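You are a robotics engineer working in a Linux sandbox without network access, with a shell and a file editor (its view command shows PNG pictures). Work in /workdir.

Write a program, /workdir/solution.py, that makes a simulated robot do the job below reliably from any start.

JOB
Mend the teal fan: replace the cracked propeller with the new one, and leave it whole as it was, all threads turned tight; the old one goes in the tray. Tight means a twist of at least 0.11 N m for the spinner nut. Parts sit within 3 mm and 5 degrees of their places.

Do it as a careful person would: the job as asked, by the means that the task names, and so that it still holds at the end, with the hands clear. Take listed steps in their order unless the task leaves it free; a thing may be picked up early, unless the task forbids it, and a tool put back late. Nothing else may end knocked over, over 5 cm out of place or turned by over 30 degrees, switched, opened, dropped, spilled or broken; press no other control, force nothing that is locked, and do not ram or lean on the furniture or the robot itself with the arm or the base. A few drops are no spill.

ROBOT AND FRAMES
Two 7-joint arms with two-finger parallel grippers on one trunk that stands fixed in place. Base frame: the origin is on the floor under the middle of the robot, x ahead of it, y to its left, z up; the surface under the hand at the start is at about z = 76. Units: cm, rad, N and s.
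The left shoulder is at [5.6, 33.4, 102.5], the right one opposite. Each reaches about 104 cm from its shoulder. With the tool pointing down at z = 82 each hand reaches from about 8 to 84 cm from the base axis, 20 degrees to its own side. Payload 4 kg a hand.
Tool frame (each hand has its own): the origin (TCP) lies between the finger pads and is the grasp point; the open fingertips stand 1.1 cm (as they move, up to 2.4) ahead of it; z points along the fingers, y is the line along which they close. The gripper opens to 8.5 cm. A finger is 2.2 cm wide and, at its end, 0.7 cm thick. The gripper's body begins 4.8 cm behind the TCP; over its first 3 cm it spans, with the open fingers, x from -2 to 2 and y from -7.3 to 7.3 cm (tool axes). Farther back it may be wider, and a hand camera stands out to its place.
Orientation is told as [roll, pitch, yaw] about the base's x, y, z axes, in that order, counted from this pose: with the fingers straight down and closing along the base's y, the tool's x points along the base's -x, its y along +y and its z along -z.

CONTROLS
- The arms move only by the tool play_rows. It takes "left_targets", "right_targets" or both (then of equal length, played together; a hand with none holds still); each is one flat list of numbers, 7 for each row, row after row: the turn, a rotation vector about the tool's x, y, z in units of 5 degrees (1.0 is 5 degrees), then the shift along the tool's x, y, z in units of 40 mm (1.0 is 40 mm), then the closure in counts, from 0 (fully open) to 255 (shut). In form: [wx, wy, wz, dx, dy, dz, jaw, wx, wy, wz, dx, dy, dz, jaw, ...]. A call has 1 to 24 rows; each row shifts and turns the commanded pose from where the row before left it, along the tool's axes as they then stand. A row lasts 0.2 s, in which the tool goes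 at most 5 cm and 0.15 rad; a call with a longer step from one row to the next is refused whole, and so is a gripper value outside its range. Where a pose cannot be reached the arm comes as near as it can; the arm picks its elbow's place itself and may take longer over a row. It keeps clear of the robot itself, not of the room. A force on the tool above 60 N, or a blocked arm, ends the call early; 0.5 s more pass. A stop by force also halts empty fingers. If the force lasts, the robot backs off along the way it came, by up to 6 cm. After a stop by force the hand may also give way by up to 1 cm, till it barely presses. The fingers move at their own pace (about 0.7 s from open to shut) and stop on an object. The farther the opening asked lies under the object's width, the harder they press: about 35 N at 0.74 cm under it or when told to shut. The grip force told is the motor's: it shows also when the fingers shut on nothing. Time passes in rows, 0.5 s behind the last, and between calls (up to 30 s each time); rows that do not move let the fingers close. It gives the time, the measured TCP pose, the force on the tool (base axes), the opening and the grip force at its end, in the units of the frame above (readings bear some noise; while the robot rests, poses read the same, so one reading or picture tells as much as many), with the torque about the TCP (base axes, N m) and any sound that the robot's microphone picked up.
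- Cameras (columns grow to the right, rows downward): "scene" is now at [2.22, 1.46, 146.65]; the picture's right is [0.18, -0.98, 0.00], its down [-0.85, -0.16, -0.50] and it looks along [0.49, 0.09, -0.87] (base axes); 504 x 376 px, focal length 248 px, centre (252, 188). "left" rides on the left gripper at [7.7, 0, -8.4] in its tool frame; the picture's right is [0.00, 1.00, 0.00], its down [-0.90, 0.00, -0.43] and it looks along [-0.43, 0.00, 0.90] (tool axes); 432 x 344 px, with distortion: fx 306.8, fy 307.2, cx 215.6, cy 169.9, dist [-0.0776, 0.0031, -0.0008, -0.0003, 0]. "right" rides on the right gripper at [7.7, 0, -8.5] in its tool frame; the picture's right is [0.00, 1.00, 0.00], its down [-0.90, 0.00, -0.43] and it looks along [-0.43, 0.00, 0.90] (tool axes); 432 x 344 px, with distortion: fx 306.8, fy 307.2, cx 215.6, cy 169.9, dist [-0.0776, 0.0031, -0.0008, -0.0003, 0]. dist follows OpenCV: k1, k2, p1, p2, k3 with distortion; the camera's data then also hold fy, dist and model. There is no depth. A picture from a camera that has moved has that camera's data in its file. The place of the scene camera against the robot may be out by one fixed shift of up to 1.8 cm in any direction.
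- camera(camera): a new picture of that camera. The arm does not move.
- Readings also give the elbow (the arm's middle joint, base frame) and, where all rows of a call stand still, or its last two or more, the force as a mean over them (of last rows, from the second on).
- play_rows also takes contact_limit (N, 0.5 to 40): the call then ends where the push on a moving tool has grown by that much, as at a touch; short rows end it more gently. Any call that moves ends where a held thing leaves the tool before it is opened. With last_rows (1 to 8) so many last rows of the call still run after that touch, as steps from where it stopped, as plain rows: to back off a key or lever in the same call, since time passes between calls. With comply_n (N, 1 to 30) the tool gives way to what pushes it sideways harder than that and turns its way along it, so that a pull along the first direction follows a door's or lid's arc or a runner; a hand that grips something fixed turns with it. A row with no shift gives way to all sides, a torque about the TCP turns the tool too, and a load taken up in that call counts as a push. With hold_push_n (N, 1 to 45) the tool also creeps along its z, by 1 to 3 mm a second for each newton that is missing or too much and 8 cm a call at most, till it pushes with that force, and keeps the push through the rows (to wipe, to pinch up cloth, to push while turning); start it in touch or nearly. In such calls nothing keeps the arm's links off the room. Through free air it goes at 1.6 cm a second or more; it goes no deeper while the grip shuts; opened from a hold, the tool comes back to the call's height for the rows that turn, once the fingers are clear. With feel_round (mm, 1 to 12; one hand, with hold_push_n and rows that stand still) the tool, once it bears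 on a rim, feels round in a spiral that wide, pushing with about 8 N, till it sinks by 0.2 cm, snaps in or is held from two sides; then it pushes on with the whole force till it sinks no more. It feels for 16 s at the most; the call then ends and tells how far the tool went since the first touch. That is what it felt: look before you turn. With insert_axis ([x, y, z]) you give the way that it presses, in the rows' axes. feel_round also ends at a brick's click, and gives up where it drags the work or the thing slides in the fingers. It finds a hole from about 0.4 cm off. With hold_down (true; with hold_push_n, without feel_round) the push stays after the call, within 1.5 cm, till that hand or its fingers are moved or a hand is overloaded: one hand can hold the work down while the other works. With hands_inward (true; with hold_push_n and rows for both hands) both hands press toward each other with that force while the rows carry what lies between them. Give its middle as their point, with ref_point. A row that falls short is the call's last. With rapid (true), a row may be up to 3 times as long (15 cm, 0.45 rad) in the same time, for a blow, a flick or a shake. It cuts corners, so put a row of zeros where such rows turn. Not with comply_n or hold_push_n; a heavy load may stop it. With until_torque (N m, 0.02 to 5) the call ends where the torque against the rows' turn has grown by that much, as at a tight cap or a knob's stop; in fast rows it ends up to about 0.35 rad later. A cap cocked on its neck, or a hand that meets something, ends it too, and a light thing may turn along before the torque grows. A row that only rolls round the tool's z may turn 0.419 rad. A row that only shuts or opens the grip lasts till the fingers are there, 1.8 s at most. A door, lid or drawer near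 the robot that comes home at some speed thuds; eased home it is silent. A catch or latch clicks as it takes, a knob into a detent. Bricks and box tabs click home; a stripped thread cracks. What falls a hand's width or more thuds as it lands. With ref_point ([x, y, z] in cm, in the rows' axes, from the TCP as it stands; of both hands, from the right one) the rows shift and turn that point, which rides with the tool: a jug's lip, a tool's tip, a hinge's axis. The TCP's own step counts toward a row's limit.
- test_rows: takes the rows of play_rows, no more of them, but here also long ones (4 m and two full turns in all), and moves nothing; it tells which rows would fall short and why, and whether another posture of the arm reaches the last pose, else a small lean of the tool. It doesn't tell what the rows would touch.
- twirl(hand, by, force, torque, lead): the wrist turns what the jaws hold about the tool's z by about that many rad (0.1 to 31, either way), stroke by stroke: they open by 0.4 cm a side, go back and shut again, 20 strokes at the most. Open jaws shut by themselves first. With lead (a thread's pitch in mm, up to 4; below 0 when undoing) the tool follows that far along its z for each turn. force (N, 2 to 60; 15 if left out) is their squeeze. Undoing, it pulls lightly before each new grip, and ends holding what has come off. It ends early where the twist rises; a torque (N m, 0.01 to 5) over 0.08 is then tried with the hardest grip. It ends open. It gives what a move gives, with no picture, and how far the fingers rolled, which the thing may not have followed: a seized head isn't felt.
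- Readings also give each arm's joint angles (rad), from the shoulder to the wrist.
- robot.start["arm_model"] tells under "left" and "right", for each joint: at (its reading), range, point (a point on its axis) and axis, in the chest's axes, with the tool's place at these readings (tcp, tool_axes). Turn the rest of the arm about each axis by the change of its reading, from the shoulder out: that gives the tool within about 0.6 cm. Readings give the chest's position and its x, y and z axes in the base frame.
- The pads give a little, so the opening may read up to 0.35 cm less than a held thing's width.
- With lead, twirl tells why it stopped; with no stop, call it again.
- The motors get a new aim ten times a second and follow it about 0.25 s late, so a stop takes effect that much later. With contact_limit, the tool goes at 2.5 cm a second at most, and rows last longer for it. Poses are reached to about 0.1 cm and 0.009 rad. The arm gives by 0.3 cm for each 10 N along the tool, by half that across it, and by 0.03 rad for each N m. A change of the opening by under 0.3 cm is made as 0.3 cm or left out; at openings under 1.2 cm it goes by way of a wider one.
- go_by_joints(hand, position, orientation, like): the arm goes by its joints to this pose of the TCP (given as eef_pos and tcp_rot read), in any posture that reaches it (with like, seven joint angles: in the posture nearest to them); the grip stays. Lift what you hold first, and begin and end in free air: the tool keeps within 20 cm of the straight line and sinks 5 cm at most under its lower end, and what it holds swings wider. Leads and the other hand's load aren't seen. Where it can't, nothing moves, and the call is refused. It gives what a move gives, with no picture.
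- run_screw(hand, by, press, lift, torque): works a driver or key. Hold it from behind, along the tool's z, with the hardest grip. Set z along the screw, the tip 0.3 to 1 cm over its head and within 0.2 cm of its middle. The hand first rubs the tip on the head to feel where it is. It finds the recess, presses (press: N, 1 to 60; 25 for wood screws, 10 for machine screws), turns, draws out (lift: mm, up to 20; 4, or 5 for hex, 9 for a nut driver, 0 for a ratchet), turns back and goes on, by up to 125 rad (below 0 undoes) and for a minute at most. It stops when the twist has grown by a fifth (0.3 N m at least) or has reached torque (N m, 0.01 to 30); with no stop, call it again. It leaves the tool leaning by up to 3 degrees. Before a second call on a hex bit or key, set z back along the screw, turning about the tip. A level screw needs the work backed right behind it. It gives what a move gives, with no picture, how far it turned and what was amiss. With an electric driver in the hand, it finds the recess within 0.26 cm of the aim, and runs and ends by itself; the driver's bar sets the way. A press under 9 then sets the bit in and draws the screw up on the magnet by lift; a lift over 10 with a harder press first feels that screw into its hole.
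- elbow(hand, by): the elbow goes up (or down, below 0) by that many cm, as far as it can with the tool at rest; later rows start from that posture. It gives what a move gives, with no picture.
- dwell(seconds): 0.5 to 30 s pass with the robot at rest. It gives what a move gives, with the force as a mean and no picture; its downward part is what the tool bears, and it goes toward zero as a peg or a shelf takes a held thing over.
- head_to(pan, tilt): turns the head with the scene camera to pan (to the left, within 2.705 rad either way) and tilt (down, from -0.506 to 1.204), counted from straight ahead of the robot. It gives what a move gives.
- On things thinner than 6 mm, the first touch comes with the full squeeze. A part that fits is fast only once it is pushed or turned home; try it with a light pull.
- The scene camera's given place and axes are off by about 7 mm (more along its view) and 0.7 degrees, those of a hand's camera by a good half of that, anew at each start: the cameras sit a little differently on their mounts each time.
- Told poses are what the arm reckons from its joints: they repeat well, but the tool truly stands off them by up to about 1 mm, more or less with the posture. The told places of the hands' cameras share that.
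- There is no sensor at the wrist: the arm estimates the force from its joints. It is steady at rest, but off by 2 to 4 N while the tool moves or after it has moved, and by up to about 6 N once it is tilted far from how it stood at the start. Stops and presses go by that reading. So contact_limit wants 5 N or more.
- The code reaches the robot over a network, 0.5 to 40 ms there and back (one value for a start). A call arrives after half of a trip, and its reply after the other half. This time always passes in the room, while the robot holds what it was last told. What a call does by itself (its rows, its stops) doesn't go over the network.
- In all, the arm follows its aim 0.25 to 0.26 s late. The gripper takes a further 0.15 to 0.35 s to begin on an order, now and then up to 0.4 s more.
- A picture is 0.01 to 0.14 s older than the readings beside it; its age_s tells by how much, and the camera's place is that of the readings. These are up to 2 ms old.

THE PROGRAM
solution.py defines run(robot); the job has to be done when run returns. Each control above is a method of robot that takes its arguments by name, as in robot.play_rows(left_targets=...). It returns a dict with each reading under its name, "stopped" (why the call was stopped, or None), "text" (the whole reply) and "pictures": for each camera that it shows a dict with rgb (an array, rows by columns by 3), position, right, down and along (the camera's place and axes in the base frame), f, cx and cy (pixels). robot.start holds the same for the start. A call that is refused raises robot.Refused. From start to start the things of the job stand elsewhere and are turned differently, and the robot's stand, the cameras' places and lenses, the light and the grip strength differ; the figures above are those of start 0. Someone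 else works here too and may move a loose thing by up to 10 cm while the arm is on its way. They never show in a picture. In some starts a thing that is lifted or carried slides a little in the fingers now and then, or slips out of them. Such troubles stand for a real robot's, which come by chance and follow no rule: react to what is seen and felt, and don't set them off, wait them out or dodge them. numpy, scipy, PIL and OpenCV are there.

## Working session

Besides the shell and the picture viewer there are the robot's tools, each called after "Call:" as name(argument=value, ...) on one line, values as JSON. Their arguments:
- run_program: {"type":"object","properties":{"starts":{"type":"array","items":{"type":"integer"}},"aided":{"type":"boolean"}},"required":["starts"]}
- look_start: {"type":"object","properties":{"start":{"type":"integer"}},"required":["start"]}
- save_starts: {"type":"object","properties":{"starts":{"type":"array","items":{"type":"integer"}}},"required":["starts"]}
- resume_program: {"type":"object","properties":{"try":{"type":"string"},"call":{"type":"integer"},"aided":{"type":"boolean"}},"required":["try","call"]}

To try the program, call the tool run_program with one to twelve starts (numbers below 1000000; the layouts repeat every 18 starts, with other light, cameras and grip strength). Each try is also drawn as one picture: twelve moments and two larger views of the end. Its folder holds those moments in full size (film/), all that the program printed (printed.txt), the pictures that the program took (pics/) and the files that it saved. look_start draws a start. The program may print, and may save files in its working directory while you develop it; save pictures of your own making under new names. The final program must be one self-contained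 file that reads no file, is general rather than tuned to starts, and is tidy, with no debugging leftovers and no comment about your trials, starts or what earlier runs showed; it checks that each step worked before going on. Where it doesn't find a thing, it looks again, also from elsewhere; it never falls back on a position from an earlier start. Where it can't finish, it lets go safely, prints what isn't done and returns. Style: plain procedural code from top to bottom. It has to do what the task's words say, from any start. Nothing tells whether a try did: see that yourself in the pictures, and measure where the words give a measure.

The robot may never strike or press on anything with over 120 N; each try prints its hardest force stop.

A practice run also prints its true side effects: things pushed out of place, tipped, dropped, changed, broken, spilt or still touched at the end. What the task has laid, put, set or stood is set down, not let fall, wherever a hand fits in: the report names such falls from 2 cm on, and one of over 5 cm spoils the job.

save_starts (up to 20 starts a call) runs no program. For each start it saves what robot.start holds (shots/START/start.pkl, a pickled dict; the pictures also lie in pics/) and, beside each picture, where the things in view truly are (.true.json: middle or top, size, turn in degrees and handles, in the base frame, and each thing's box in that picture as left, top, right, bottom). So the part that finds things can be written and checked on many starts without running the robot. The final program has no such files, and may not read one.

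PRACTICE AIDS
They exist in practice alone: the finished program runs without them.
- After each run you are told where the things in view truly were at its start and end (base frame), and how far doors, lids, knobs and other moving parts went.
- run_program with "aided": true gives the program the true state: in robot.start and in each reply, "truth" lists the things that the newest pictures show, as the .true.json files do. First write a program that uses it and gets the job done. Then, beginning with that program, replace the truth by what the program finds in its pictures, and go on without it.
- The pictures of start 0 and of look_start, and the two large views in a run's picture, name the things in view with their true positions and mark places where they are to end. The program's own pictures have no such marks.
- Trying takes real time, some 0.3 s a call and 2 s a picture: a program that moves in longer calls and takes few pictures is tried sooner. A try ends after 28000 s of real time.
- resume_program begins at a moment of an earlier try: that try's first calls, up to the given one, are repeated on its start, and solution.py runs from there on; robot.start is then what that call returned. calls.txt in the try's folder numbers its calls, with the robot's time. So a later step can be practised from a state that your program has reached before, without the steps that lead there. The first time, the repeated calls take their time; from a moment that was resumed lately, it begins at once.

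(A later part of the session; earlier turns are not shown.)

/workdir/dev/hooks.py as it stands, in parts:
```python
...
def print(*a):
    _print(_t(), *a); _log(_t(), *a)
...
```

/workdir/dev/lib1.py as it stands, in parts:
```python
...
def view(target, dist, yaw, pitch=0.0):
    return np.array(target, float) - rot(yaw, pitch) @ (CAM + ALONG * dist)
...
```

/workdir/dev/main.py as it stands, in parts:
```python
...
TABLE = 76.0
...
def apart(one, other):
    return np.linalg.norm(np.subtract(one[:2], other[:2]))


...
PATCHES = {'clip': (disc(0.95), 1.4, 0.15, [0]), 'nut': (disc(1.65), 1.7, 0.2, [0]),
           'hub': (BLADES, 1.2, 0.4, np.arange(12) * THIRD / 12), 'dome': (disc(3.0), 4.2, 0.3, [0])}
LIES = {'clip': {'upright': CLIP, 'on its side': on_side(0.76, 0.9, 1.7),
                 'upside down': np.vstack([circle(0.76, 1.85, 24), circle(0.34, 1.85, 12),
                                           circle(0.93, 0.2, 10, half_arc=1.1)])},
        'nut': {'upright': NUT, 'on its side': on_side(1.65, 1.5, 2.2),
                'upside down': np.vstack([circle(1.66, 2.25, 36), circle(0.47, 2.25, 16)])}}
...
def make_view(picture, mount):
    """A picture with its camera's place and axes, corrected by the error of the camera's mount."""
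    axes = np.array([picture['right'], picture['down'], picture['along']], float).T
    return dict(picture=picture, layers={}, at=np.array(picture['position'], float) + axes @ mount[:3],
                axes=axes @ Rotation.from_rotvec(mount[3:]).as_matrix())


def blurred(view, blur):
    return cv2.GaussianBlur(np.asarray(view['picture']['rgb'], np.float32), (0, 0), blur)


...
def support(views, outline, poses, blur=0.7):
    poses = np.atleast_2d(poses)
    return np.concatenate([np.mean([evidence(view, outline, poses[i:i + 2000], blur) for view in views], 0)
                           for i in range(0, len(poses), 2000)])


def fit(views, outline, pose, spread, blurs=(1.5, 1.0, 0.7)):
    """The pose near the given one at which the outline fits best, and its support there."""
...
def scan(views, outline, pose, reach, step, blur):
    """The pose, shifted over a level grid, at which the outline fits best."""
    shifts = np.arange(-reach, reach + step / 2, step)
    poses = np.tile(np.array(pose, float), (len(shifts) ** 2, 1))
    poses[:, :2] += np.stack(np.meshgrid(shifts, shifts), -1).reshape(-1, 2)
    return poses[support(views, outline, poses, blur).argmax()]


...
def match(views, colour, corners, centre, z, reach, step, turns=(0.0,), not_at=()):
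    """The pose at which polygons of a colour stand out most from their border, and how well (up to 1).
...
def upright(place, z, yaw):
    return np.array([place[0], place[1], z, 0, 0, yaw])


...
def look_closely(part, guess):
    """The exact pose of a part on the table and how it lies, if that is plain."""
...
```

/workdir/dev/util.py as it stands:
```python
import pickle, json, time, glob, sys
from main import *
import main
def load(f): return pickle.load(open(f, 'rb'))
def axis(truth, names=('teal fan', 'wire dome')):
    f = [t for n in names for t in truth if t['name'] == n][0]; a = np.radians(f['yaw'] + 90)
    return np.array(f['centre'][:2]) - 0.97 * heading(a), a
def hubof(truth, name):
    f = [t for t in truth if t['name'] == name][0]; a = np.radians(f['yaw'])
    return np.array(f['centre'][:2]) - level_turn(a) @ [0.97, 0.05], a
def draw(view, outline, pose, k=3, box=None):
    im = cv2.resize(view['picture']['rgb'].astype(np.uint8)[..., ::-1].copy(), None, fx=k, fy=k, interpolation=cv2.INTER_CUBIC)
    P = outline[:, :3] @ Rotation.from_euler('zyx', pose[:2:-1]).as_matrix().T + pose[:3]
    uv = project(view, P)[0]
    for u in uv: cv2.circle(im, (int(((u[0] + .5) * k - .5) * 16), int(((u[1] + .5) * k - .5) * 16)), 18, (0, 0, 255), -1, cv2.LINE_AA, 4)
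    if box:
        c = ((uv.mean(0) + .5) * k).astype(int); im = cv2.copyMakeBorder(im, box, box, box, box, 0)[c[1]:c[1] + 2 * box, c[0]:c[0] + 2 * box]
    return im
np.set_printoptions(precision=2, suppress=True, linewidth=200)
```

```bash
cd /workdir/runs/028_start8; cut -c1-260 log.txt | head -90; echo ...; tail -32 log.txt | cut -c1-260
```

```text
    [202s #5] pin_down far clip 001_right_reach_for score 0.76 pose [ 56.98 -22.59  76.  ] err [-0.02  0.01  0.  ] yawerr 0.0 tilt 0
    [208s #9] look_in_hand 002_right_look_in_hand score 0.77 good True in hand [-0.05 -0.01  2.83] pose [ 57.01 -22.59  76.  ] err [-0.09  0.01  0.  ] yawerr 0.0 tilt 1
[216s #13] DROPPED far clip true [39.8, -9.0, 96.1] tilt 4 fan [39.61 -0.57]
[216s #13] STEP _none ['far clip']
    [229s #19] locate far clip 006_right_locate [39.71 -9.17 95.1 ] tri 0.7 true [39.8, -9.0, 96.1] tilt 4
    [245s #25] free_place far clip [ 58.   -24.57]
    [255s #28] play_rows right [58.08, -24.54, 78.43] [0.0, 0.0, -1.405] w 1.84 F [-0.9, 1.0, 2.1] stopped in row 17 (right hand): touch 
    [258s #30] fetch far clip [ 58.03 -24.56  75.68]
    [271s #36] locate far clip 009_right_locate [ 57.93 -24.36  76.3 ] tri 0.66 true [58.1, -24.4, 76.9] tilt 0
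    [282s #41] look_closely far clip 011_right_look_closely (array([ 58.  , -24.43,  76.  ,   0.  ,   0.  ,   2.32]), 'upright') true [58.1, -24.4, 76.9] tilt 0
[282s #41] RESULT True table [ 58.   -24.43  76.     0.     0.     2.32] true [58.1, -24.4, 76.9] tilt 0
    [293s #46] pin_down right clip 012_right_reach_for score 0.77 pose [ 53.54 -41.47  76.  ] err [-0.16  0.03  0.  ] yawerr 0.0 tilt 0
    [299s #50] look_in_hand 013_right_look_in_hand score 0.71 good True in hand [-0.04 -0.06  2.81] pose [ 53.48 -41.44  76.  ] err [-0.12  0.06  0.  ] yawerr 0.0 tilt 1
[305s #53] DROPPED right clip true [44.7, -4.1, 96.2] tilt 4 fan [39.61 -0.57]
[305s #53] STEP _none ['right clip']
    [334s #65] locate right clip 019_right_locate [44.81 -4.07 95.7 ] tri 0.62 true [44.7, -4.1, 96.2] tilt 4
    [351s #71] free_place right clip [ 56.   -30.57]
    [360s #74] play_rows right [56.05, -30.65, 78.87] [0.011, -0.002, -1.515] w 1.88 F [1.1, -0.9, 0.9] stopped in row 14 (right hand): touch 
    [363s #76] fetch right clip [ 56.1  -30.63  76.12]
    [376s #82] locate right clip 022_right_locate [ 56.   -30.58  76.3 ] tri 0.64 true [56.1, -30.5, 76.9] tilt 0
    [383s #86] look_closely right clip 024_right_look_closely (array([ 56.04, -30.55,  76.  ,   0.  ,   0.  ,   1.77]), 'upright') true [56.1, -30.5, 76.9] tilt 0
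[383s #86] RESULT True table [ 56.04 -30.55  76.     0.     0.     1.77] true [56.1, -30.5, 76.9] tilt 0
    [394s #91] pin_down left clip 025_right_reach_for score 0.79 pose [ 32.95 -46.1   76.  ] err [-0.05 -0.    0.  ] yawerr 0.0 tilt 0
    [399s #95] look_in_hand 026_right_look_in_hand score 0.73 good True in hand [0.03 0.01 2.68] pose [ 33.02 -46.09  76.  ] err [-0.08  0.01  0.  ] yawerr 0.0 tilt 1
    [406s #97] play_rows right [32.6, -8.48, 98.04] [-0.002, 0.003, -2.4] w 5.2 F [0.3, -1.4, 0.5] heard: thud 
[406s #98] DROPPED left clip true [29.4, -11.8, 76.9] tilt 0 fan [39.61 -0.57]
[406s #98] STEP _none ['left clip']
    [626s #185] locate left clip 063_right_locate [ 29.2  -11.88  76.  ] tri 0.69 true [29.4, -11.8, 76.9] tilt 0
    [633s #187] play_rows right [25.02, -16.47, 93.72] [-0.002, -0.4, 0.825] w 4.2 F [-0.7, 0.6, 2.2] right hand out of reach, approached as far as the arm can: row 24 (row 24: joint 4 at its end (1 is at the shoulder); short by 0.8 cm and 0.0 rad) 
    [634s #188] play_rows right [24.99, -16.42, 93.6] [-0.002, -0.4, 0.825] w 4.24 F [-0.1, -0.5, 0.6] right hand out of reach, approached as far as the arm can: row 1 (row 1: joint 4 at its end (1 is at the shoulder); short by 2.3 cm and 0.0 rad) 
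    [634s #188] fetch RAISED 063_right_locate score 0.73
[634s #188] Setback: the right hand fell short of [ 25. -16.  83.]
    [748s #233] locate left clip 081_right_locate [42.26  0.28 95.7 ] tri 0.45 true [29.4, -11.8, 76.9] tilt 0
    [772s #242] play_rows right [42.2, 0.3, 99.57] [-0.002, -0.005, -1.26] w 4.2 F [0.9, 0.2, 2.2] stopped in row 13 (right hand): touch 
    [783s #247] play_rows right [42.29, 0.25, 99.57] [-0.002, 0.0, -2.042] w 4.2 F [1.0, -0.2, 1.9] stopped in row 14 (right hand): touch 
    [788s #250] fetch RAISED 081_right_locate score 0.73
[788s #250] Setback: the fingers can't get at the left clip
    [963s #319] locate left clip 110_right_locate [ 29.26 -11.82  76.3 ] tri 0.68 true [29.4, -11.8, 76.9] tilt 0
    [969s #321] play_rows right [24.93, -16.61, 94.1] [-0.003, -0.412, 0.831] w 4.2 F [-0.7, -1.2, 1.6] right hand out of reach, approached as far as the arm can: row 24 (row 24: joint 4 at its end (1 is at the shoulder); short by 1.1 cm and 0.0 rad) 
    [970s #322] play_rows right [24.96, -16.5, 93.98] [-0.004, -0.412, 0.829] w 4.2 F [0.3, 0.5, 0.5] right hand out of reach, approached as far as the arm can: row 1 (row 1: joint 4 at its end (1 is at the shoulder); short by 2.3 cm and 0.0 rad) 
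    [970s #322] fetch RAISED 110_right_locate score 0.73
[970s #322] Setback: the right hand fell short of [ 25. -17.  84.]
    [1084s #367] locate left clip 128_right_locate [42.11  0.28 96.  ] tri 0.45 true [29.4, -11.8, 76.9] tilt 0
    [1108s #376] play_rows right [42.13, 0.23, 99.56] [0.002, -0.002, -1.239] w 4.2 F [0.4, -1.6, 3.4] stopped in row 14 (right hand): touch 
    [1122s #382] play_rows right [42.1, 0.25, 99.56] [0.002, -0.004, -2.03] w 4.16 F [0.2, -1.3, 3.5] stopped in row 14 (right hand): touch 
    [1129s #386] fetch RAISED 128_right_locate score 0.73
[1129s #386] Setback: the fingers can't get at the left clip
    [1209s #418] locate left clip 142_right_locate [41.66  1.33 96.3 ] tri 0.42 true [29.4, -11.8, 76.9] tilt 0
    [1233s #427] play_rows right [41.69, 1.3, 99.54] [0.0, 0.003, 2.316] w 4.2 F [1.9, 0.8, 3.3] stopped in row 15 (right hand): touch 
    [1249s #434] play_rows right [41.71, 1.29, 99.57] [-0.002, 0.003, -1.613] w 4.16 F [-0.1, -1.0, 2.7] stopped in row 15 (right hand): touch 
    [1256s #438] fetch RAISED 142_right_locate score 0.73
[1256s #438] Setback: the fingers can't get at the left clip
    [1608s #578] locate left clip 201_right_locate [ 29.26 -11.87  76.3 ] tri 0.69 true [29.4, -11.8, 76.9] tilt 0
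    [1614s #580] play_rows right [24.92, -16.56, 93.96] [-0.002, -0.408, 0.826] w 4.2 F [0.5, 0.0, 1.6] right hand out of reach, approached as far as the arm can: row 24 (row 24: joint 4 at its end (1 is at the shoulder); short by 0.9 cm and 0.0 rad) 
    [1615s #581] play_rows right [24.93, -16.54, 93.98] [0.002, -0.409, 0.825] w 4.2 F [0.6, 0.0, 1.5] right hand out of reach, approached as far as the arm can: row 1 (row 1: joint 4 at its end (1 is at the shoulder); short by 2.4 cm and 0.0 rad) 
    [1615s #581] fetch RAISED 201_right_locate score 0.73
[1615s #581] Setback: the right hand fell short of [ 25. -17.  84.]
    [1660s #599] locate left clip 208_right_locate [41.51  1.33 96.  ] tri 0.44 true [29.4, -11.8, 76.9] tilt 0
    [1684s #608] play_rows right [41.57, 1.34, 99.56] [0.002, 0.002, 2.353] w 4.2 F [0.5, 0.8, 4.4] stopped in row 14 (right hand): touch 
    [1700s #615] play_rows right [41.56, 1.36, 99.55] [-0.002, 0.002, -1.569] w 4.2 F [0.6, 0.2, 2.3] stopped in row 15 (right hand): touch 
    [1707s #619] fetch RAISED 208_right_locate score 0.73
[1707s #619] Setback: the fingers can't get at the left clip
    [1800s #657] locate left clip 224_right_locate [42.11  0.13 95.7 ] tri 0.44 true [29.4, -11.8, 76.9] tilt 0
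    [1826s #666] play_rows right [42.14, 0.11, 99.54] [-0.002, 0.0, -1.295] w 4.2 F [-0.3, 0.3, 3.4] stopped in row 13 (right hand): touch 
    [1836s #671] play_rows right [42.14, 0.1, 99.55] [0.004, -0.003, -2.082] w 4.2 F [0.9, 0.4, 2.2] stopped in row 13 (right hand): touch 
    [1841s #674] fetch RAISED 224_right_locate score 0.73
[1841s #674] Setback: the fingers can't get at the left clip
    [1996s #736] locate left clip 251_right_locate [ 29.26 -11.82  76.3 ] tri 0.67 true [29.4, -11.8, 76.9] tilt 0
    [2002s #738] play_rows right [24.99, -16.43, 94.05] [-0.002, -0.412, 0.826] w 4.2 F [0.1, -0.5, 1.2] right hand out of reach, approached as far as the arm can: row 24 (row 24: joint 4 at its end (1 is at the shoulder); short by 1.1 cm and 0.0 rad) 
    [2003s #739] play_rows right [24.97, -16.47, 93.98] [-0.002, -0.412, 0.826] w 4.2 F [0.0, -0.6, 1.6] right hand out of reach, approached as far as the arm can: row 1 (row 1: joint 4 at its end (1 is at the shoulder); short by 2.3 cm and 0.0 rad) 
    [2003s #739] fetch RAISED 251_right_locate score 0.73
[2003s #739] Setback: the right hand fell short of [ 25. -17.  84.]
    [2160s #802] locate left clip 278_right_locate [ 29.31 -11.92  76.3 ] tri 0.66 true [29.4, -11.8, 76.9] tilt 0
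    [2167s #804] play_rows right [25.06, -16.66, 93.92] [-0.002, -0.41, 0.832] w 4.2 F [-0.4, 0.3, 1.9] right hand out of reach, approached as far as the arm can: row 24 (row 24: joint 4 at its end (1 is at the shoulder); short by 0.9 cm and 0.0 rad) 
    [2168s #805] play_rows right [25.12, -16.6, 93.78] [0.002, -0.412, 0.833] w 4.2 F [-1.6, -0.3, 1.2] right hand out of reach, approached as far as the arm can: row 1 (row 1: joint 4 at its end (1 is at the shoulder); short by 2.2 cm and 0.0 rad) 
    [2168s #805] fetch RAISED 278_right_locate score 0.73
[2168s #805] Setback: the right hand fell short of [ 25. -17.  84.]
[2168s #805] RESULT False lost [ 29.31 -11.92  76.3    0.     0.     0.  ] true [29.4, -11.8, 76.9] tilt 0
    [2177s #810] pin_down far clip 279_right_reach_for score 0.77 pose [ 58.01 -24.41  76.  ] err [-0.09 -0.01 -0.  ] yawerr 0.0 tilt 0
    [2183s #814] look_in_hand 280_right_look_in_hand score 0.74 good True in hand [ 0.04 -0.07  2.82] pose [ 58.   -24.41  76.  ] err [-0.1  -0.01 -0.  ] yawerr 0.0 tilt 0
    [2190s #816] play_rows right [56.46, -12.23, 97.98] [0.0, -0.002, -2.395] w 5.24 F [-2.0, 0.8, 0.1] heard: thud 
[2190s #817] DROPPED far clip true [52.9, -9.9, 76.9] tilt 0 fan [39.61 -0.57]
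[2190s #817] STEP _none ['far clip']
    [2203s #823] locate far clip 284_right_locate [52.76 -9.93 76.  ] tri 0.73 true [52.9, -9.9, 76.9] tilt 0
    [2226s #831] free_place far clip [ 58.   -24.57]
    [2239s #835] play_rows right [57.92, -24.01, 78.78] [0.0, -0.323, -1.405] w 1.84 F [0.3, 0.6, 2.0] stopped in row 15 (right hand): touch 
    [2242s #837] fetch far clip [ 57.96 -24.5   76.03]
    [2255s #843] locate far clip 287_right_locate [ 57.86 -24.3   76.  ] tri 0.67 true [58.0, -24.4, 76.9] tilt 0
    [2267s #848] look_closely far clip 289_right_look_closely (array([ 57.96, -24.36,  76.  ,   0.  ,   0.  ,   2.31]), 'upright') true [58.0, -24.4, 76.9] tilt 0
[2267s #848] RESULT True table [ 57.96 -24.36  76.     0.     0.     2.31] true [58.0, -24.4, 76.9] tilt 0
...
    [2003s #739] play_rows right [24.97, -16.47, 93.98] [-0.002, -0.412, 0.826] w 4.2 F [0.0, -0.6, 1.6] right hand out of reach, approached as far as the arm can: row 1 (row 1: joint 4 at its end (1 is at the shoulder); short by 2.3 cm and 0.0 rad) 
    [2003s #739] fetch RAISED 251_right_locate score 0.73
[2003s #739] Setback: the right hand fell short of [ 25. -17.  84.]
    [2160s #802] locate left clip 278_right_locate [ 29.31 -11.92  76.3 ] tri 0.66 true [29.4, -11.8, 76.9] tilt 0
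    [2167s #804] play_rows right [25.06, -16.66, 93.92] [-0.002, -0.41, 0.832] w 4.2 F [-0.4, 0.3, 1.9] right hand out of reach, approached as far as the arm can: row 24 (row 24: joint 4 at its end (1 is at the shoulder); short by 0.9 cm and 0.0 rad) 
    [2168s #805] play_rows right [25.12, -16.6, 93.78] [0.002, -0.412, 0.833] w 4.2 F [-1.6, -0.3, 1.2] right hand out of reach, approached as far as the arm can: row 1 (row 1: joint 4 at its end (1 is at the shoulder); short by 2.2 cm and 0.0 rad) 
    [2168s #805] fetch RAISED 278_right_locate score 0.73
[2168s #805] Setback: the right hand fell short of [ 25. -17.  84.]
[2168s #805] RESULT False lost [ 29.31 -11.92  76.3    0.     0.     0.  ] true [29.4, -11.8, 76.9] tilt 0
    [2177s #810] pin_down far clip 279_right_reach_for score 0.77 pose [ 58.01 -24.41  76.  ] err [-0.09 -0.01 -0.  ] yawerr 0.0 tilt 0
    [2183s #814] look_in_hand 280_right_look_in_hand score 0.74 good True in hand [ 0.04 -0.07  2.82] pose [ 58.   -24.41  76.  ] err [-0.1  -0.01 -0.  ] yawerr 0.0 tilt 0
    [2190s #816] play_rows right [56.46, -12.23, 97.98] [0.0, -0.002, -2.395] w 5.24 F [-2.0, 0.8, 0.1] heard: thud 
[2190s #817] DROPPED far clip true [52.9, -9.9, 76.9] tilt 0 fan [39.61 -0.57]
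[2190s #817] STEP _none ['far clip']
    [2203s #823] locate far clip 284_right_locate [52.76 -9.93 76.  ] tri 0.73 true [52.9, -9.9, 76.9] tilt 0
    [2226s #831] free_place far clip [ 58.   -24.57]
    [2239s #835] play_rows right [57.92, -24.01, 78.78] [0.0, -0.323, -1.405] w 1.84 F [0.3, 0.6, 2.0] stopped in row 15 (right hand): touch 
    [2242s #837] fetch far clip [ 57.96 -24.5   76.03]
    [2255s #843] locate far clip 287_right_locate [ 57.86 -24.3   76.  ] tri 0.67 true [58.0, -24.4, 76.9] tilt 0
    [2267s #848] look_closely far clip 289_right_look_closely (array([ 57.96, -24.36,  76.  ,   0.  ,   0.  ,   2.31]), 'upright') true [58.0, -24.4, 76.9] tilt 0
[2267s #848] RESULT True table [ 57.96 -24.36  76.     0.     0.     2.31] true [58.0, -24.4, 76.9] tilt 0
    [2275s #852] pin_down right clip 290_right_reach_for score 0.76 pose [ 56.02 -30.52  76.  ] err [-0.08 -0.02  0.  ] yawerr 0.0 tilt 0
    [2281s #856] look_in_hand 291_right_look_in_hand score 0.67 good True in hand [ 0.05 -0.04  2.72] pose [ 55.99 -30.52  76.  ] err [-0.11 -0.02  0.  ] yawerr 0.0 tilt 1
[2287s #859] DROPPED right clip true [37.0, -7.6, 96.1] tilt 85 fan [39.61 -0.57]
[2287s #859] STEP _none ['right clip']
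    [2317s #871] locate right clip 297_right_locate [36.86 -7.67 94.8 ] tri 0.79 true [37.0, -7.6, 96.1] tilt 85
    [2333s #877] free_place right clip [ 56.   -30.57]
    [2343s #880] play_rows right [56.13, -30.44, 78.34] [0.002, 0.007, -1.515] w 1.88 F [0.7, 0.9, 4.2] stopped in row 17 (right hand): touch 
    [2346s #882] fetch right clip [ 56.11 -30.49  75.59]
    [2359s #888] locate right clip 300_right_locate [ 56.31 -30.14  76.  ] tri 0.74 true [56.5, -30.2, 76.9] tilt 82
    [2366s #892] look_closely right clip 302_right_look_closely (array([ 56.75, -29.89,  76.  ,  -0.  ,   0.  ,   0.45]), 'upright') true [56.5, -30.2, 76.9] tilt 82
[2366s #892] RESULT True table [ 56.75 -29.89  76.    -0.     0.     0.45] true [56.5, -30.2, 76.9] tilt 82
```

```bash
cd /workdir/dev; cat > t24.py <<'E'
from util import *
def V(f):
    D=load(f); v=make_view(D['pic'],D['mount']); v['fingers']=D['fingers']; return D,v
d='../runs/028_start8/'
rows=[]
for a,b in ((301,302),(10,11),(23,24),(288,289)):
    (D,v1),(D2,v2)=V(glob.glob(d+f'{a:03d}_*.pkl')[0]),V(glob.glob(d+f'{b:03d}_*.pkl')[0])
    t=min([t for t in D2['truth'] if t['name'][-4:]=='clip'],key=lambda t:apart(t['centre'],D2['r']['right_eef_pos']))
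    guess=upright(t['centre'],TABLE,0); views=[v1,v2]; ims=[]
    for lie,outline in LIES['clip'].items():
        poses = np.array([scan(views, outline, upright(guess, guess[2], turn), 0.8, 0.1, 1.0) for turn in np.arange(24) * np.pi / 12])
        pose = poses[support(views, outline, poses, 1.0).argmax()]
        pose, score = fit(views, outline, pose, [0.04, 0.04, 0, 0, 0, 0.08], (1.0, 0.7))
        print(a,t['tilt'],lie,round(score,3),pose)
        ims+= [draw(v,outline,pose,4,100) for v in views]
    rows.append(np.hstack(ims))
cv2.imwrite('../v/a.png',np.vstack(rows))
E
python3 t24.py
```

```text
301 82 upright 0.688 [ 56.75 -29.89  76.     0.     0.     0.45]
301 82 on its side 0.692 [ 56.65 -29.95  76.     0.     0.     4.92]
301 82 upside down 0.611 [ 56.59 -29.62  76.     0.     0.     2.9 ]
10 0 upright 0.746 [ 58.   -24.43  76.     0.     0.     2.32]
10 0 on its side 0.628 [ 58.01 -24.44  76.     0.     0.     5.64]
10 0 upside down 0.568 [ 58.13 -24.5   76.    -0.    -0.     2.34]
23 0 upright 0.765 [ 56.04 -30.55  76.     0.    -0.     1.77]
23 0 on its side 0.662 [ 56.04 -30.55  76.     0.     0.     5.83]
23 0 upside down 0.641 [ 55.83 -30.6   76.     0.     0.     4.15]
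288 0 upright 0.753 [ 57.96 -24.36  76.     0.     0.     2.31]
288 0 on its side 0.614 [ 57.96 -24.37  76.     0.     0.     5.65]
288 0 upside down 0.579 [ 58.07 -24.45  76.     0.     0.     2.34]
```

View /workdir/v/a.png

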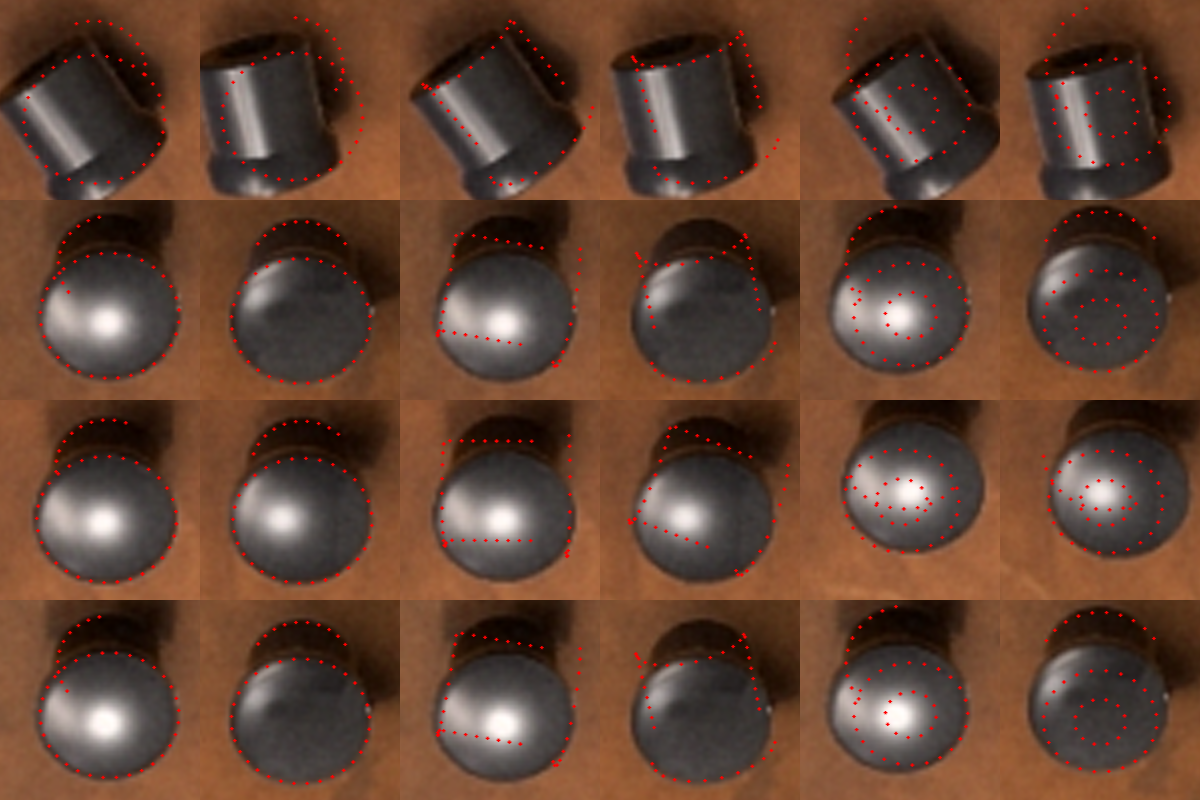

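```bash
cd /workdir/dev; cat t22.py; ls ../runs/023_start8 ../runs/025_start8 | grep pkl | wc -l; ls ../runs/023_start8 ../runs/025_start8 | grep pkl | sed 's/^[0-9]*_//' | sort | uniq -c
```

```text
from util import *
import re
def lying(r0,r1,length):
    r=max(r0,r1); P=[]
    for x,rr in ((-length/2,r0),(length/2,r1)):
        c=circle(rr,0,12,half_arc=np.pi/2); P.append(np.c_[np.full(12,x),c[:,1],r+c[:,0],np.zeros(12),c[:,4],c[:,3],np.zeros(12)])
    for s in (-1,1): P.append(line((-length/2,s*r0,r),(length/2*0.5,s*r0,r),8))
    return np.vstack(P)
LY={'clip':lying(0.76,0.9,1.7),'nut':lying(1.65,1.5,2.2)}
INV={'clip':np.vstack([circle(0.76,1.85,24),circle(0.34,1.85,12),circle(0.93,0.2,10,half_arc=1.1)]),'nut':np.vstack([circle(1.66,2.25,36),circle(0.47,2.25,16)])}
BORE={'clip':circle(0.34,1.8,16),'nut':circle(0.47,2.25,16)}
def test(v,kind,c):
    g=upright(c,76,0); O=KINDS[kind]['outline']
    p=scan([v],O,facing(v,g),0.6,0.06,1.0); p,su=fit([v],O,p,[.04,.04,0,0,0,0],(1.0,.7))
    b=support([v],BORE[kind],scan([v],BORE[kind],p,0.25,0.05,0.7))[0]
    q=scan([v],INV[kind],facing(v,g),0.6,0.06,1.0); si=support([v],INV[kind],q)[0]
    P=np.array([scan([v],LY[kind],upright(c,76,a),0.5,0.1,1.0) for a in np.arange(24)*np.pi/12]); l=P[support([v],LY[kind],P,1.0).argmax()]
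    l,sl=fit([v],LY[kind],l,[.04,.04,0,0,0,.08],(1.0,.7))
    return su,b,si,sl,apart(q,c),apart(l,c),np.degrees(l[5])%360
if __name__=='__main__':
  for f in sorted(glob.glob('../runs/025_start8/*_right_run.pkl')):
    D=load(f); v=make_view(D['pic'],D['mount']); tcp=D['r']['right_eef_pos']
    t=min([t for t in D['truth'] if t['name'] in('push-on clip','spinner nut')],key=lambda t:apart(t['centre'],tcp))
    print(t['name'][-4:],t['tilt'],int(tcp[2]),np.array(test(v,'nut' if 'nut' in t['name'] else 'clip',t['centre'])))
  out={}
  for d in sorted(glob.glob('../runs/024_start*')):
    for l in open(d+'/log.txt'):
        m=re.search(r'pin_down (\w+ (clip|nut)) (\d\d\d_\S+) score (\S+) pose \[(.*?)\]',l)
        if not m or 'find' in l: continue
        pose=np.array(m.group(5).split(),float); D=load(f'{d}/{m.group(3)}.pkl'); v=make_view(D['pic'],D['mount'])
        if pose[2]<80: out.setdefault(m.group(2),[]).append(test(v,m.group(2),pose)[:4])
  for k,x in out.items(): x=np.array(x); print(k,len(x),x.min(0),x.max(0),'margin',(x[:,0]-x[:,2:].max(1)).min())
67
      2 right_look_in_hand.pkl
      2 right_reach_for.pkl
     61 right_run.pkl
      2 right_set_down.pkl
```

```bash
cd /workdir/dev; cat > t25.py <<'E'
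from util import *
import re
def V(f):
    D=load(f); v=make_view(D['pic'],D['mount']); v['fingers']=D['fingers']; return D,v
def hues(view):
    rgb = blurred(view, 0.5) + 6
    return dict(view, layers={}, picture=dict(view['picture'], rgb=160 * (rgb / rgb.mean(2, keepdims=True)) ** 1.5))
def scores(views,kind,guess):
    out=[]
    for lie,outline in LIES[kind].items():
        poses = np.array([scan(views, outline, upright(guess, guess[2], turn), 0.5, 0.1, 1.0) for turn in np.arange(24) * np.pi / 12])
        pose = poses[support(views, outline, poses, 1.0).argmax()]
        pose, score = fit(views, outline, pose, [0.04, 0.04, 0, 0, 0, 0.08], (1.0, 0.7)); out.append(score)
    return np.array(out)
F=sorted(glob.glob('../runs/025_start8/*_right_run.pkl'))+sorted(glob.glob('../runs/028_start8/*look_closely.pkl'))
if __name__=='__main__':
  rng=np.random.default_rng(0); L=sorted(glob.glob('../runs/024_start*/*right_set_down.pkl')); F+=[L[i] for i in rng.choice(len(L),24,replace=False)]
  for f in F:
    D,v=V(f); tcp=D['r']['right_eef_pos']
    t=min([t for t in D['truth'] if t['name'] in('push-on clip','spinner nut')],key=lambda t:apart(t['centre'],tcp))
    if apart(t['centre'],tcp)>3 or tcp[2]>90: continue
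    kind='nut' if 'nut' in t['name'] else 'clip'; g=upright(t['centre'],TABLE,0)
    print(f[8:24],kind,t['tilt'],int(tcp[2]),scores([v],kind,g),scores([hues(v)],kind,g),scores([v,hues(v)],kind,g))
E
python3 t25.py
```

```text
025_start8/004_r clip 82 83 [0.57 0.73 0.58] [0.51 0.57 0.46] [0.52 0.64 0.5 ]
025_start8/005_r clip 82 83 [0.6  0.71 0.57] [0.53 0.6  0.42] [0.54 0.64 0.46]
025_start8/006_r clip 82 83 [0.62 0.72 0.57] [0.52 0.62 0.37] [0.57 0.64 0.45]
025_start8/008_r clip 180 83 [0.63 0.63 0.79] [0.57 0.61 0.56] [0.58 0.62 0.65]
025_start8/009_r clip 180 83 [0.72 0.7  0.85] [0.54 0.61 0.57] [0.57 0.65 0.71]
025_start8/010_r clip 180 83 [0.7  0.64 0.81] [0.55 0.61 0.58] [0.57 0.63 0.69]
025_start8/012_r clip 82 83 [0.63 0.7  0.6 ] [0.52 0.62 0.43] [0.55 0.66 0.48]
025_start8/013_r clip 82 83 [0.66 0.68 0.6 ] [0.51 0.59 0.39] [0.57 0.62 0.47]
025_start8/014_r clip 82 83 [0.6  0.64 0.5 ] [0.53 0.63 0.37] [0.54 0.63 0.43]
025_start8/016_r clip 0 83 [0.75 0.66 0.55] [0.7  0.52 0.39] [0.73 0.58 0.45]
025_start8/017_r clip 0 83 [0.73 0.65 0.61] [0.67 0.54 0.35] [0.7  0.59 0.47]
025_start8/018_r clip 0 83 [0.76 0.65 0.57] [0.68 0.53 0.37] [0.72 0.59 0.46]
025_start8/024_r nut 180 83 [0.56 0.6  0.82] [0.41 0.41 0.42] [0.48 0.51 0.62]
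025_start8/025_r nut 180 83 [0.55 0.6  0.8 ] [0.43 0.45 0.39] [0.49 0.52 0.6 ]
025_start8/027_r nut 90 83 [0.5  0.68 0.53] [0.36 0.47 0.36] [0.42 0.56 0.44]
025_start8/028_r nut 90 83 [0.6  0.62 0.46] [0.46 0.43 0.31] [0.53 0.48 0.38]
025_start8/029_r nut 90 83 [0.63 0.75 0.41] [0.49 0.54 0.29] [0.55 0.64 0.35]
025_start8/031_r nut 0 83 [0.78 0.63 0.6 ] [0.55 0.46 0.42] [0.66 0.54 0.51]
025_start8/032_r nut 0 83 [0.8  0.62 0.6 ] [0.55 0.46 0.39] [0.68 0.52 0.5 ]
025_start8/033_r nut 0 83 [0.79 0.63 0.61] [0.54 0.49 0.42] [0.66 0.53 0.51]
025_start8/036_r nut 180 83 [0.55 0.61 0.83] [0.42 0.43 0.43] [0.48 0.52 0.64]
025_start8/037_r nut 180 83 [0.57 0.63 0.82] [0.43 0.47 0.42] [0.5  0.54 0.62]
028_start8/010_r clip 0 83 [0.75 0.68 0.66] [0.69 0.54 0.35] [0.72 0.61 0.5 ]
028_start8/011_r clip 0 84 [0.76 0.6  0.49] [0.69 0.51 0.37] [0.71 0.56 0.42]
028_start8/023_r clip 0 83 [0.76 0.69 0.66] [0.71 0.53 0.35] [0.73 0.61 0.5 ]
028_start8/024_r clip 0 83 [0.78 0.68 0.64] [0.7  0.54 0.36] [0.73 0.6  0.48]
028_start8/288_r clip 0 84 [0.76 0.7  0.66] [0.68 0.53 0.34] [0.71 0.6  0.5 ]
028_start8/289_r clip 0 84 [0.77 0.62 0.52] [0.7  0.52 0.35] [0.73 0.55 0.42]
028_start8/301_r clip 82 83 [0.73 0.7  0.63] [0.52 0.6  0.42] [0.59 0.64 0.49]
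028_start8/302_r clip 82 83 [0.69 0.73 0.62] [0.54 0.63 0.41] [0.59 0.68 0.5 ]
024_start46/022_ clip 0 83 [0.74 0.62 0.55] [0.65 0.5  0.34] [0.69 0.55 0.42]
024_start7/039_r nut 0 83 [0.81 0.64 0.61] [0.55 0.48 0.38] [0.68 0.55 0.5 ]
024_start11/026_ clip 0 83 [0.78 0.63 0.51] [0.68 0.55 0.36] [0.72 0.58 0.42]
024_start11/030_ clip 0 83 [0.78 0.62 0.53] [0.67 0.53 0.37] [0.72 0.57 0.43]
024_start12/030_ clip 0 83 [0.75 0.61 0.53] [0.68 0.48 0.33] [0.71 0.54 0.4 ]
024_start42/022_ clip 0 83 [0.76 0.68 0.65] [0.63 0.51 0.34] [0.69 0.59 0.49]
024_start17/026_ clip 0 83 [0.77 0.7  0.65] [0.68 0.53 0.36] [0.72 0.61 0.49]
024_start12/039_ nut 0 83 [0.83 0.66 0.62] [0.56 0.47 0.39] [0.69 0.56 0.5 ]
024_start46/039_ nut 0 84 [0.82 0.66 0.6 ] [0.51 0.44 0.38] [0.66 0.54 0.49]
024_start11/022_ clip 0 83 [0.75 0.7  0.66] [0.68 0.54 0.35] [0.71 0.62 0.49]
024_start33/030_ clip 0 83 [0.77 0.6  0.5 ] [0.69 0.53 0.38] [0.73 0.56 0.4 ]
024_start38/039_ nut 0 84 [0.77 0.64 0.58] [0.53 0.47 0.37] [0.65 0.55 0.48]
024_start38/022_ clip 0 84 [0.72 0.68 0.66] [0.66 0.54 0.34] [0.69 0.61 0.5 ]
024_start43/039_ nut 0 83 [0.82 0.63 0.61] [0.56 0.46 0.41] [0.69 0.53 0.51]
024_start45/038_ nut 0 83 [0.8  0.65 0.62] [0.53 0.47 0.41] [0.66 0.56 0.51]
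024_start42/026_ clip 0 83 [0.77 0.71 0.61] [0.7  0.52 0.34] [0.73 0.61 0.46]
024_start41/022_ clip 0 83 [0.74 0.71 0.67] [0.66 0.48 0.32] [0.69 0.59 0.49]
024_start46/030_ clip 0 83 [0.76 0.64 0.55] [0.68 0.51 0.37] [0.72 0.57 0.45]
024_start43/030_ clip 0 83 [0.76 0.59 0.49] [0.68 0.5  0.33] [0.71 0.55 0.41]
```

```bash
cd /workdir/dev; cat > t26.py <<'E'
from util import *
import re
out={}
for d in sorted(glob.glob('../runs/024_start*')):
    for l in open(d+'/log.txt'):
        m=re.search(r'pin_down (wire dome|dome|new propeller|cracked propeller|spinner nut) (\d\d\d_\S+) score (\S+) pose \[(.*?)\]',l)
        if not m: continue
        pose=np.array(m.group(4).split(),float); D=load(f'{d}/{m.group(2)}.pkl'); v=make_view(D['pic'],D['mount']); v['fingers']=D['fingers']
        kind,col={'dome':('dome','teal'),'new propeller':('hub','blue'),'cracked propeller':('hub','yellow'),'spinner nut':('nut','pale')}[m.group(1)]
        shape,h,step,turns=PATCHES[kind]
        if pose[2]<80: out.setdefault((m.group(1),m.group(2)[4:]),[]).append(match([v],col,shape,pose,pose[2]+h,2,step,turns)[1])
for k,x in out.items(): print(k,np.sort(x))
E
python3 t26.py
```

```text
('new propeller', 'right_find') [0.75 0.77 0.77 0.79 0.8  0.82 0.83 0.84 0.85 0.85 0.85 0.86]
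('new propeller', 'right_park') [0.34 0.4  0.45 0.47 0.49 0.5  0.51 0.52 0.62 0.65 0.68 0.69 0.74 0.75 0.75 0.78 0.8  0.82]
('dome', 'right_set_down') [0.63 0.69 0.86 0.88 0.91 0.91 0.92 0.93 0.93 0.94 0.95]
('spinner nut', 'right_set_down') [0.91 0.91 0.92 0.92 0.92 0.94 0.94 0.95 0.95 0.95 0.96]
('cracked propeller', 'left_set_down') [0.63 0.7  0.71 0.72 0.75 0.75 0.75 0.76 0.76 0.76 0.8 ]
('new propeller', 'right_reach_for') [0.75 0.76 0.76 0.8  0.81 0.81 0.82 0.82 0.83 0.83 0.83]
('spinner nut', 'right_reach_for') [0.89 0.92 0.93 0.93 0.93 0.94 0.94 0.94 0.95 0.96 0.97]
('dome', 'right_reach_for') [0.9  0.92 0.93 0.93 0.94 0.94 0.94 0.94 0.95 0.96]
('spinner nut', 'right_find') [0.61]
```

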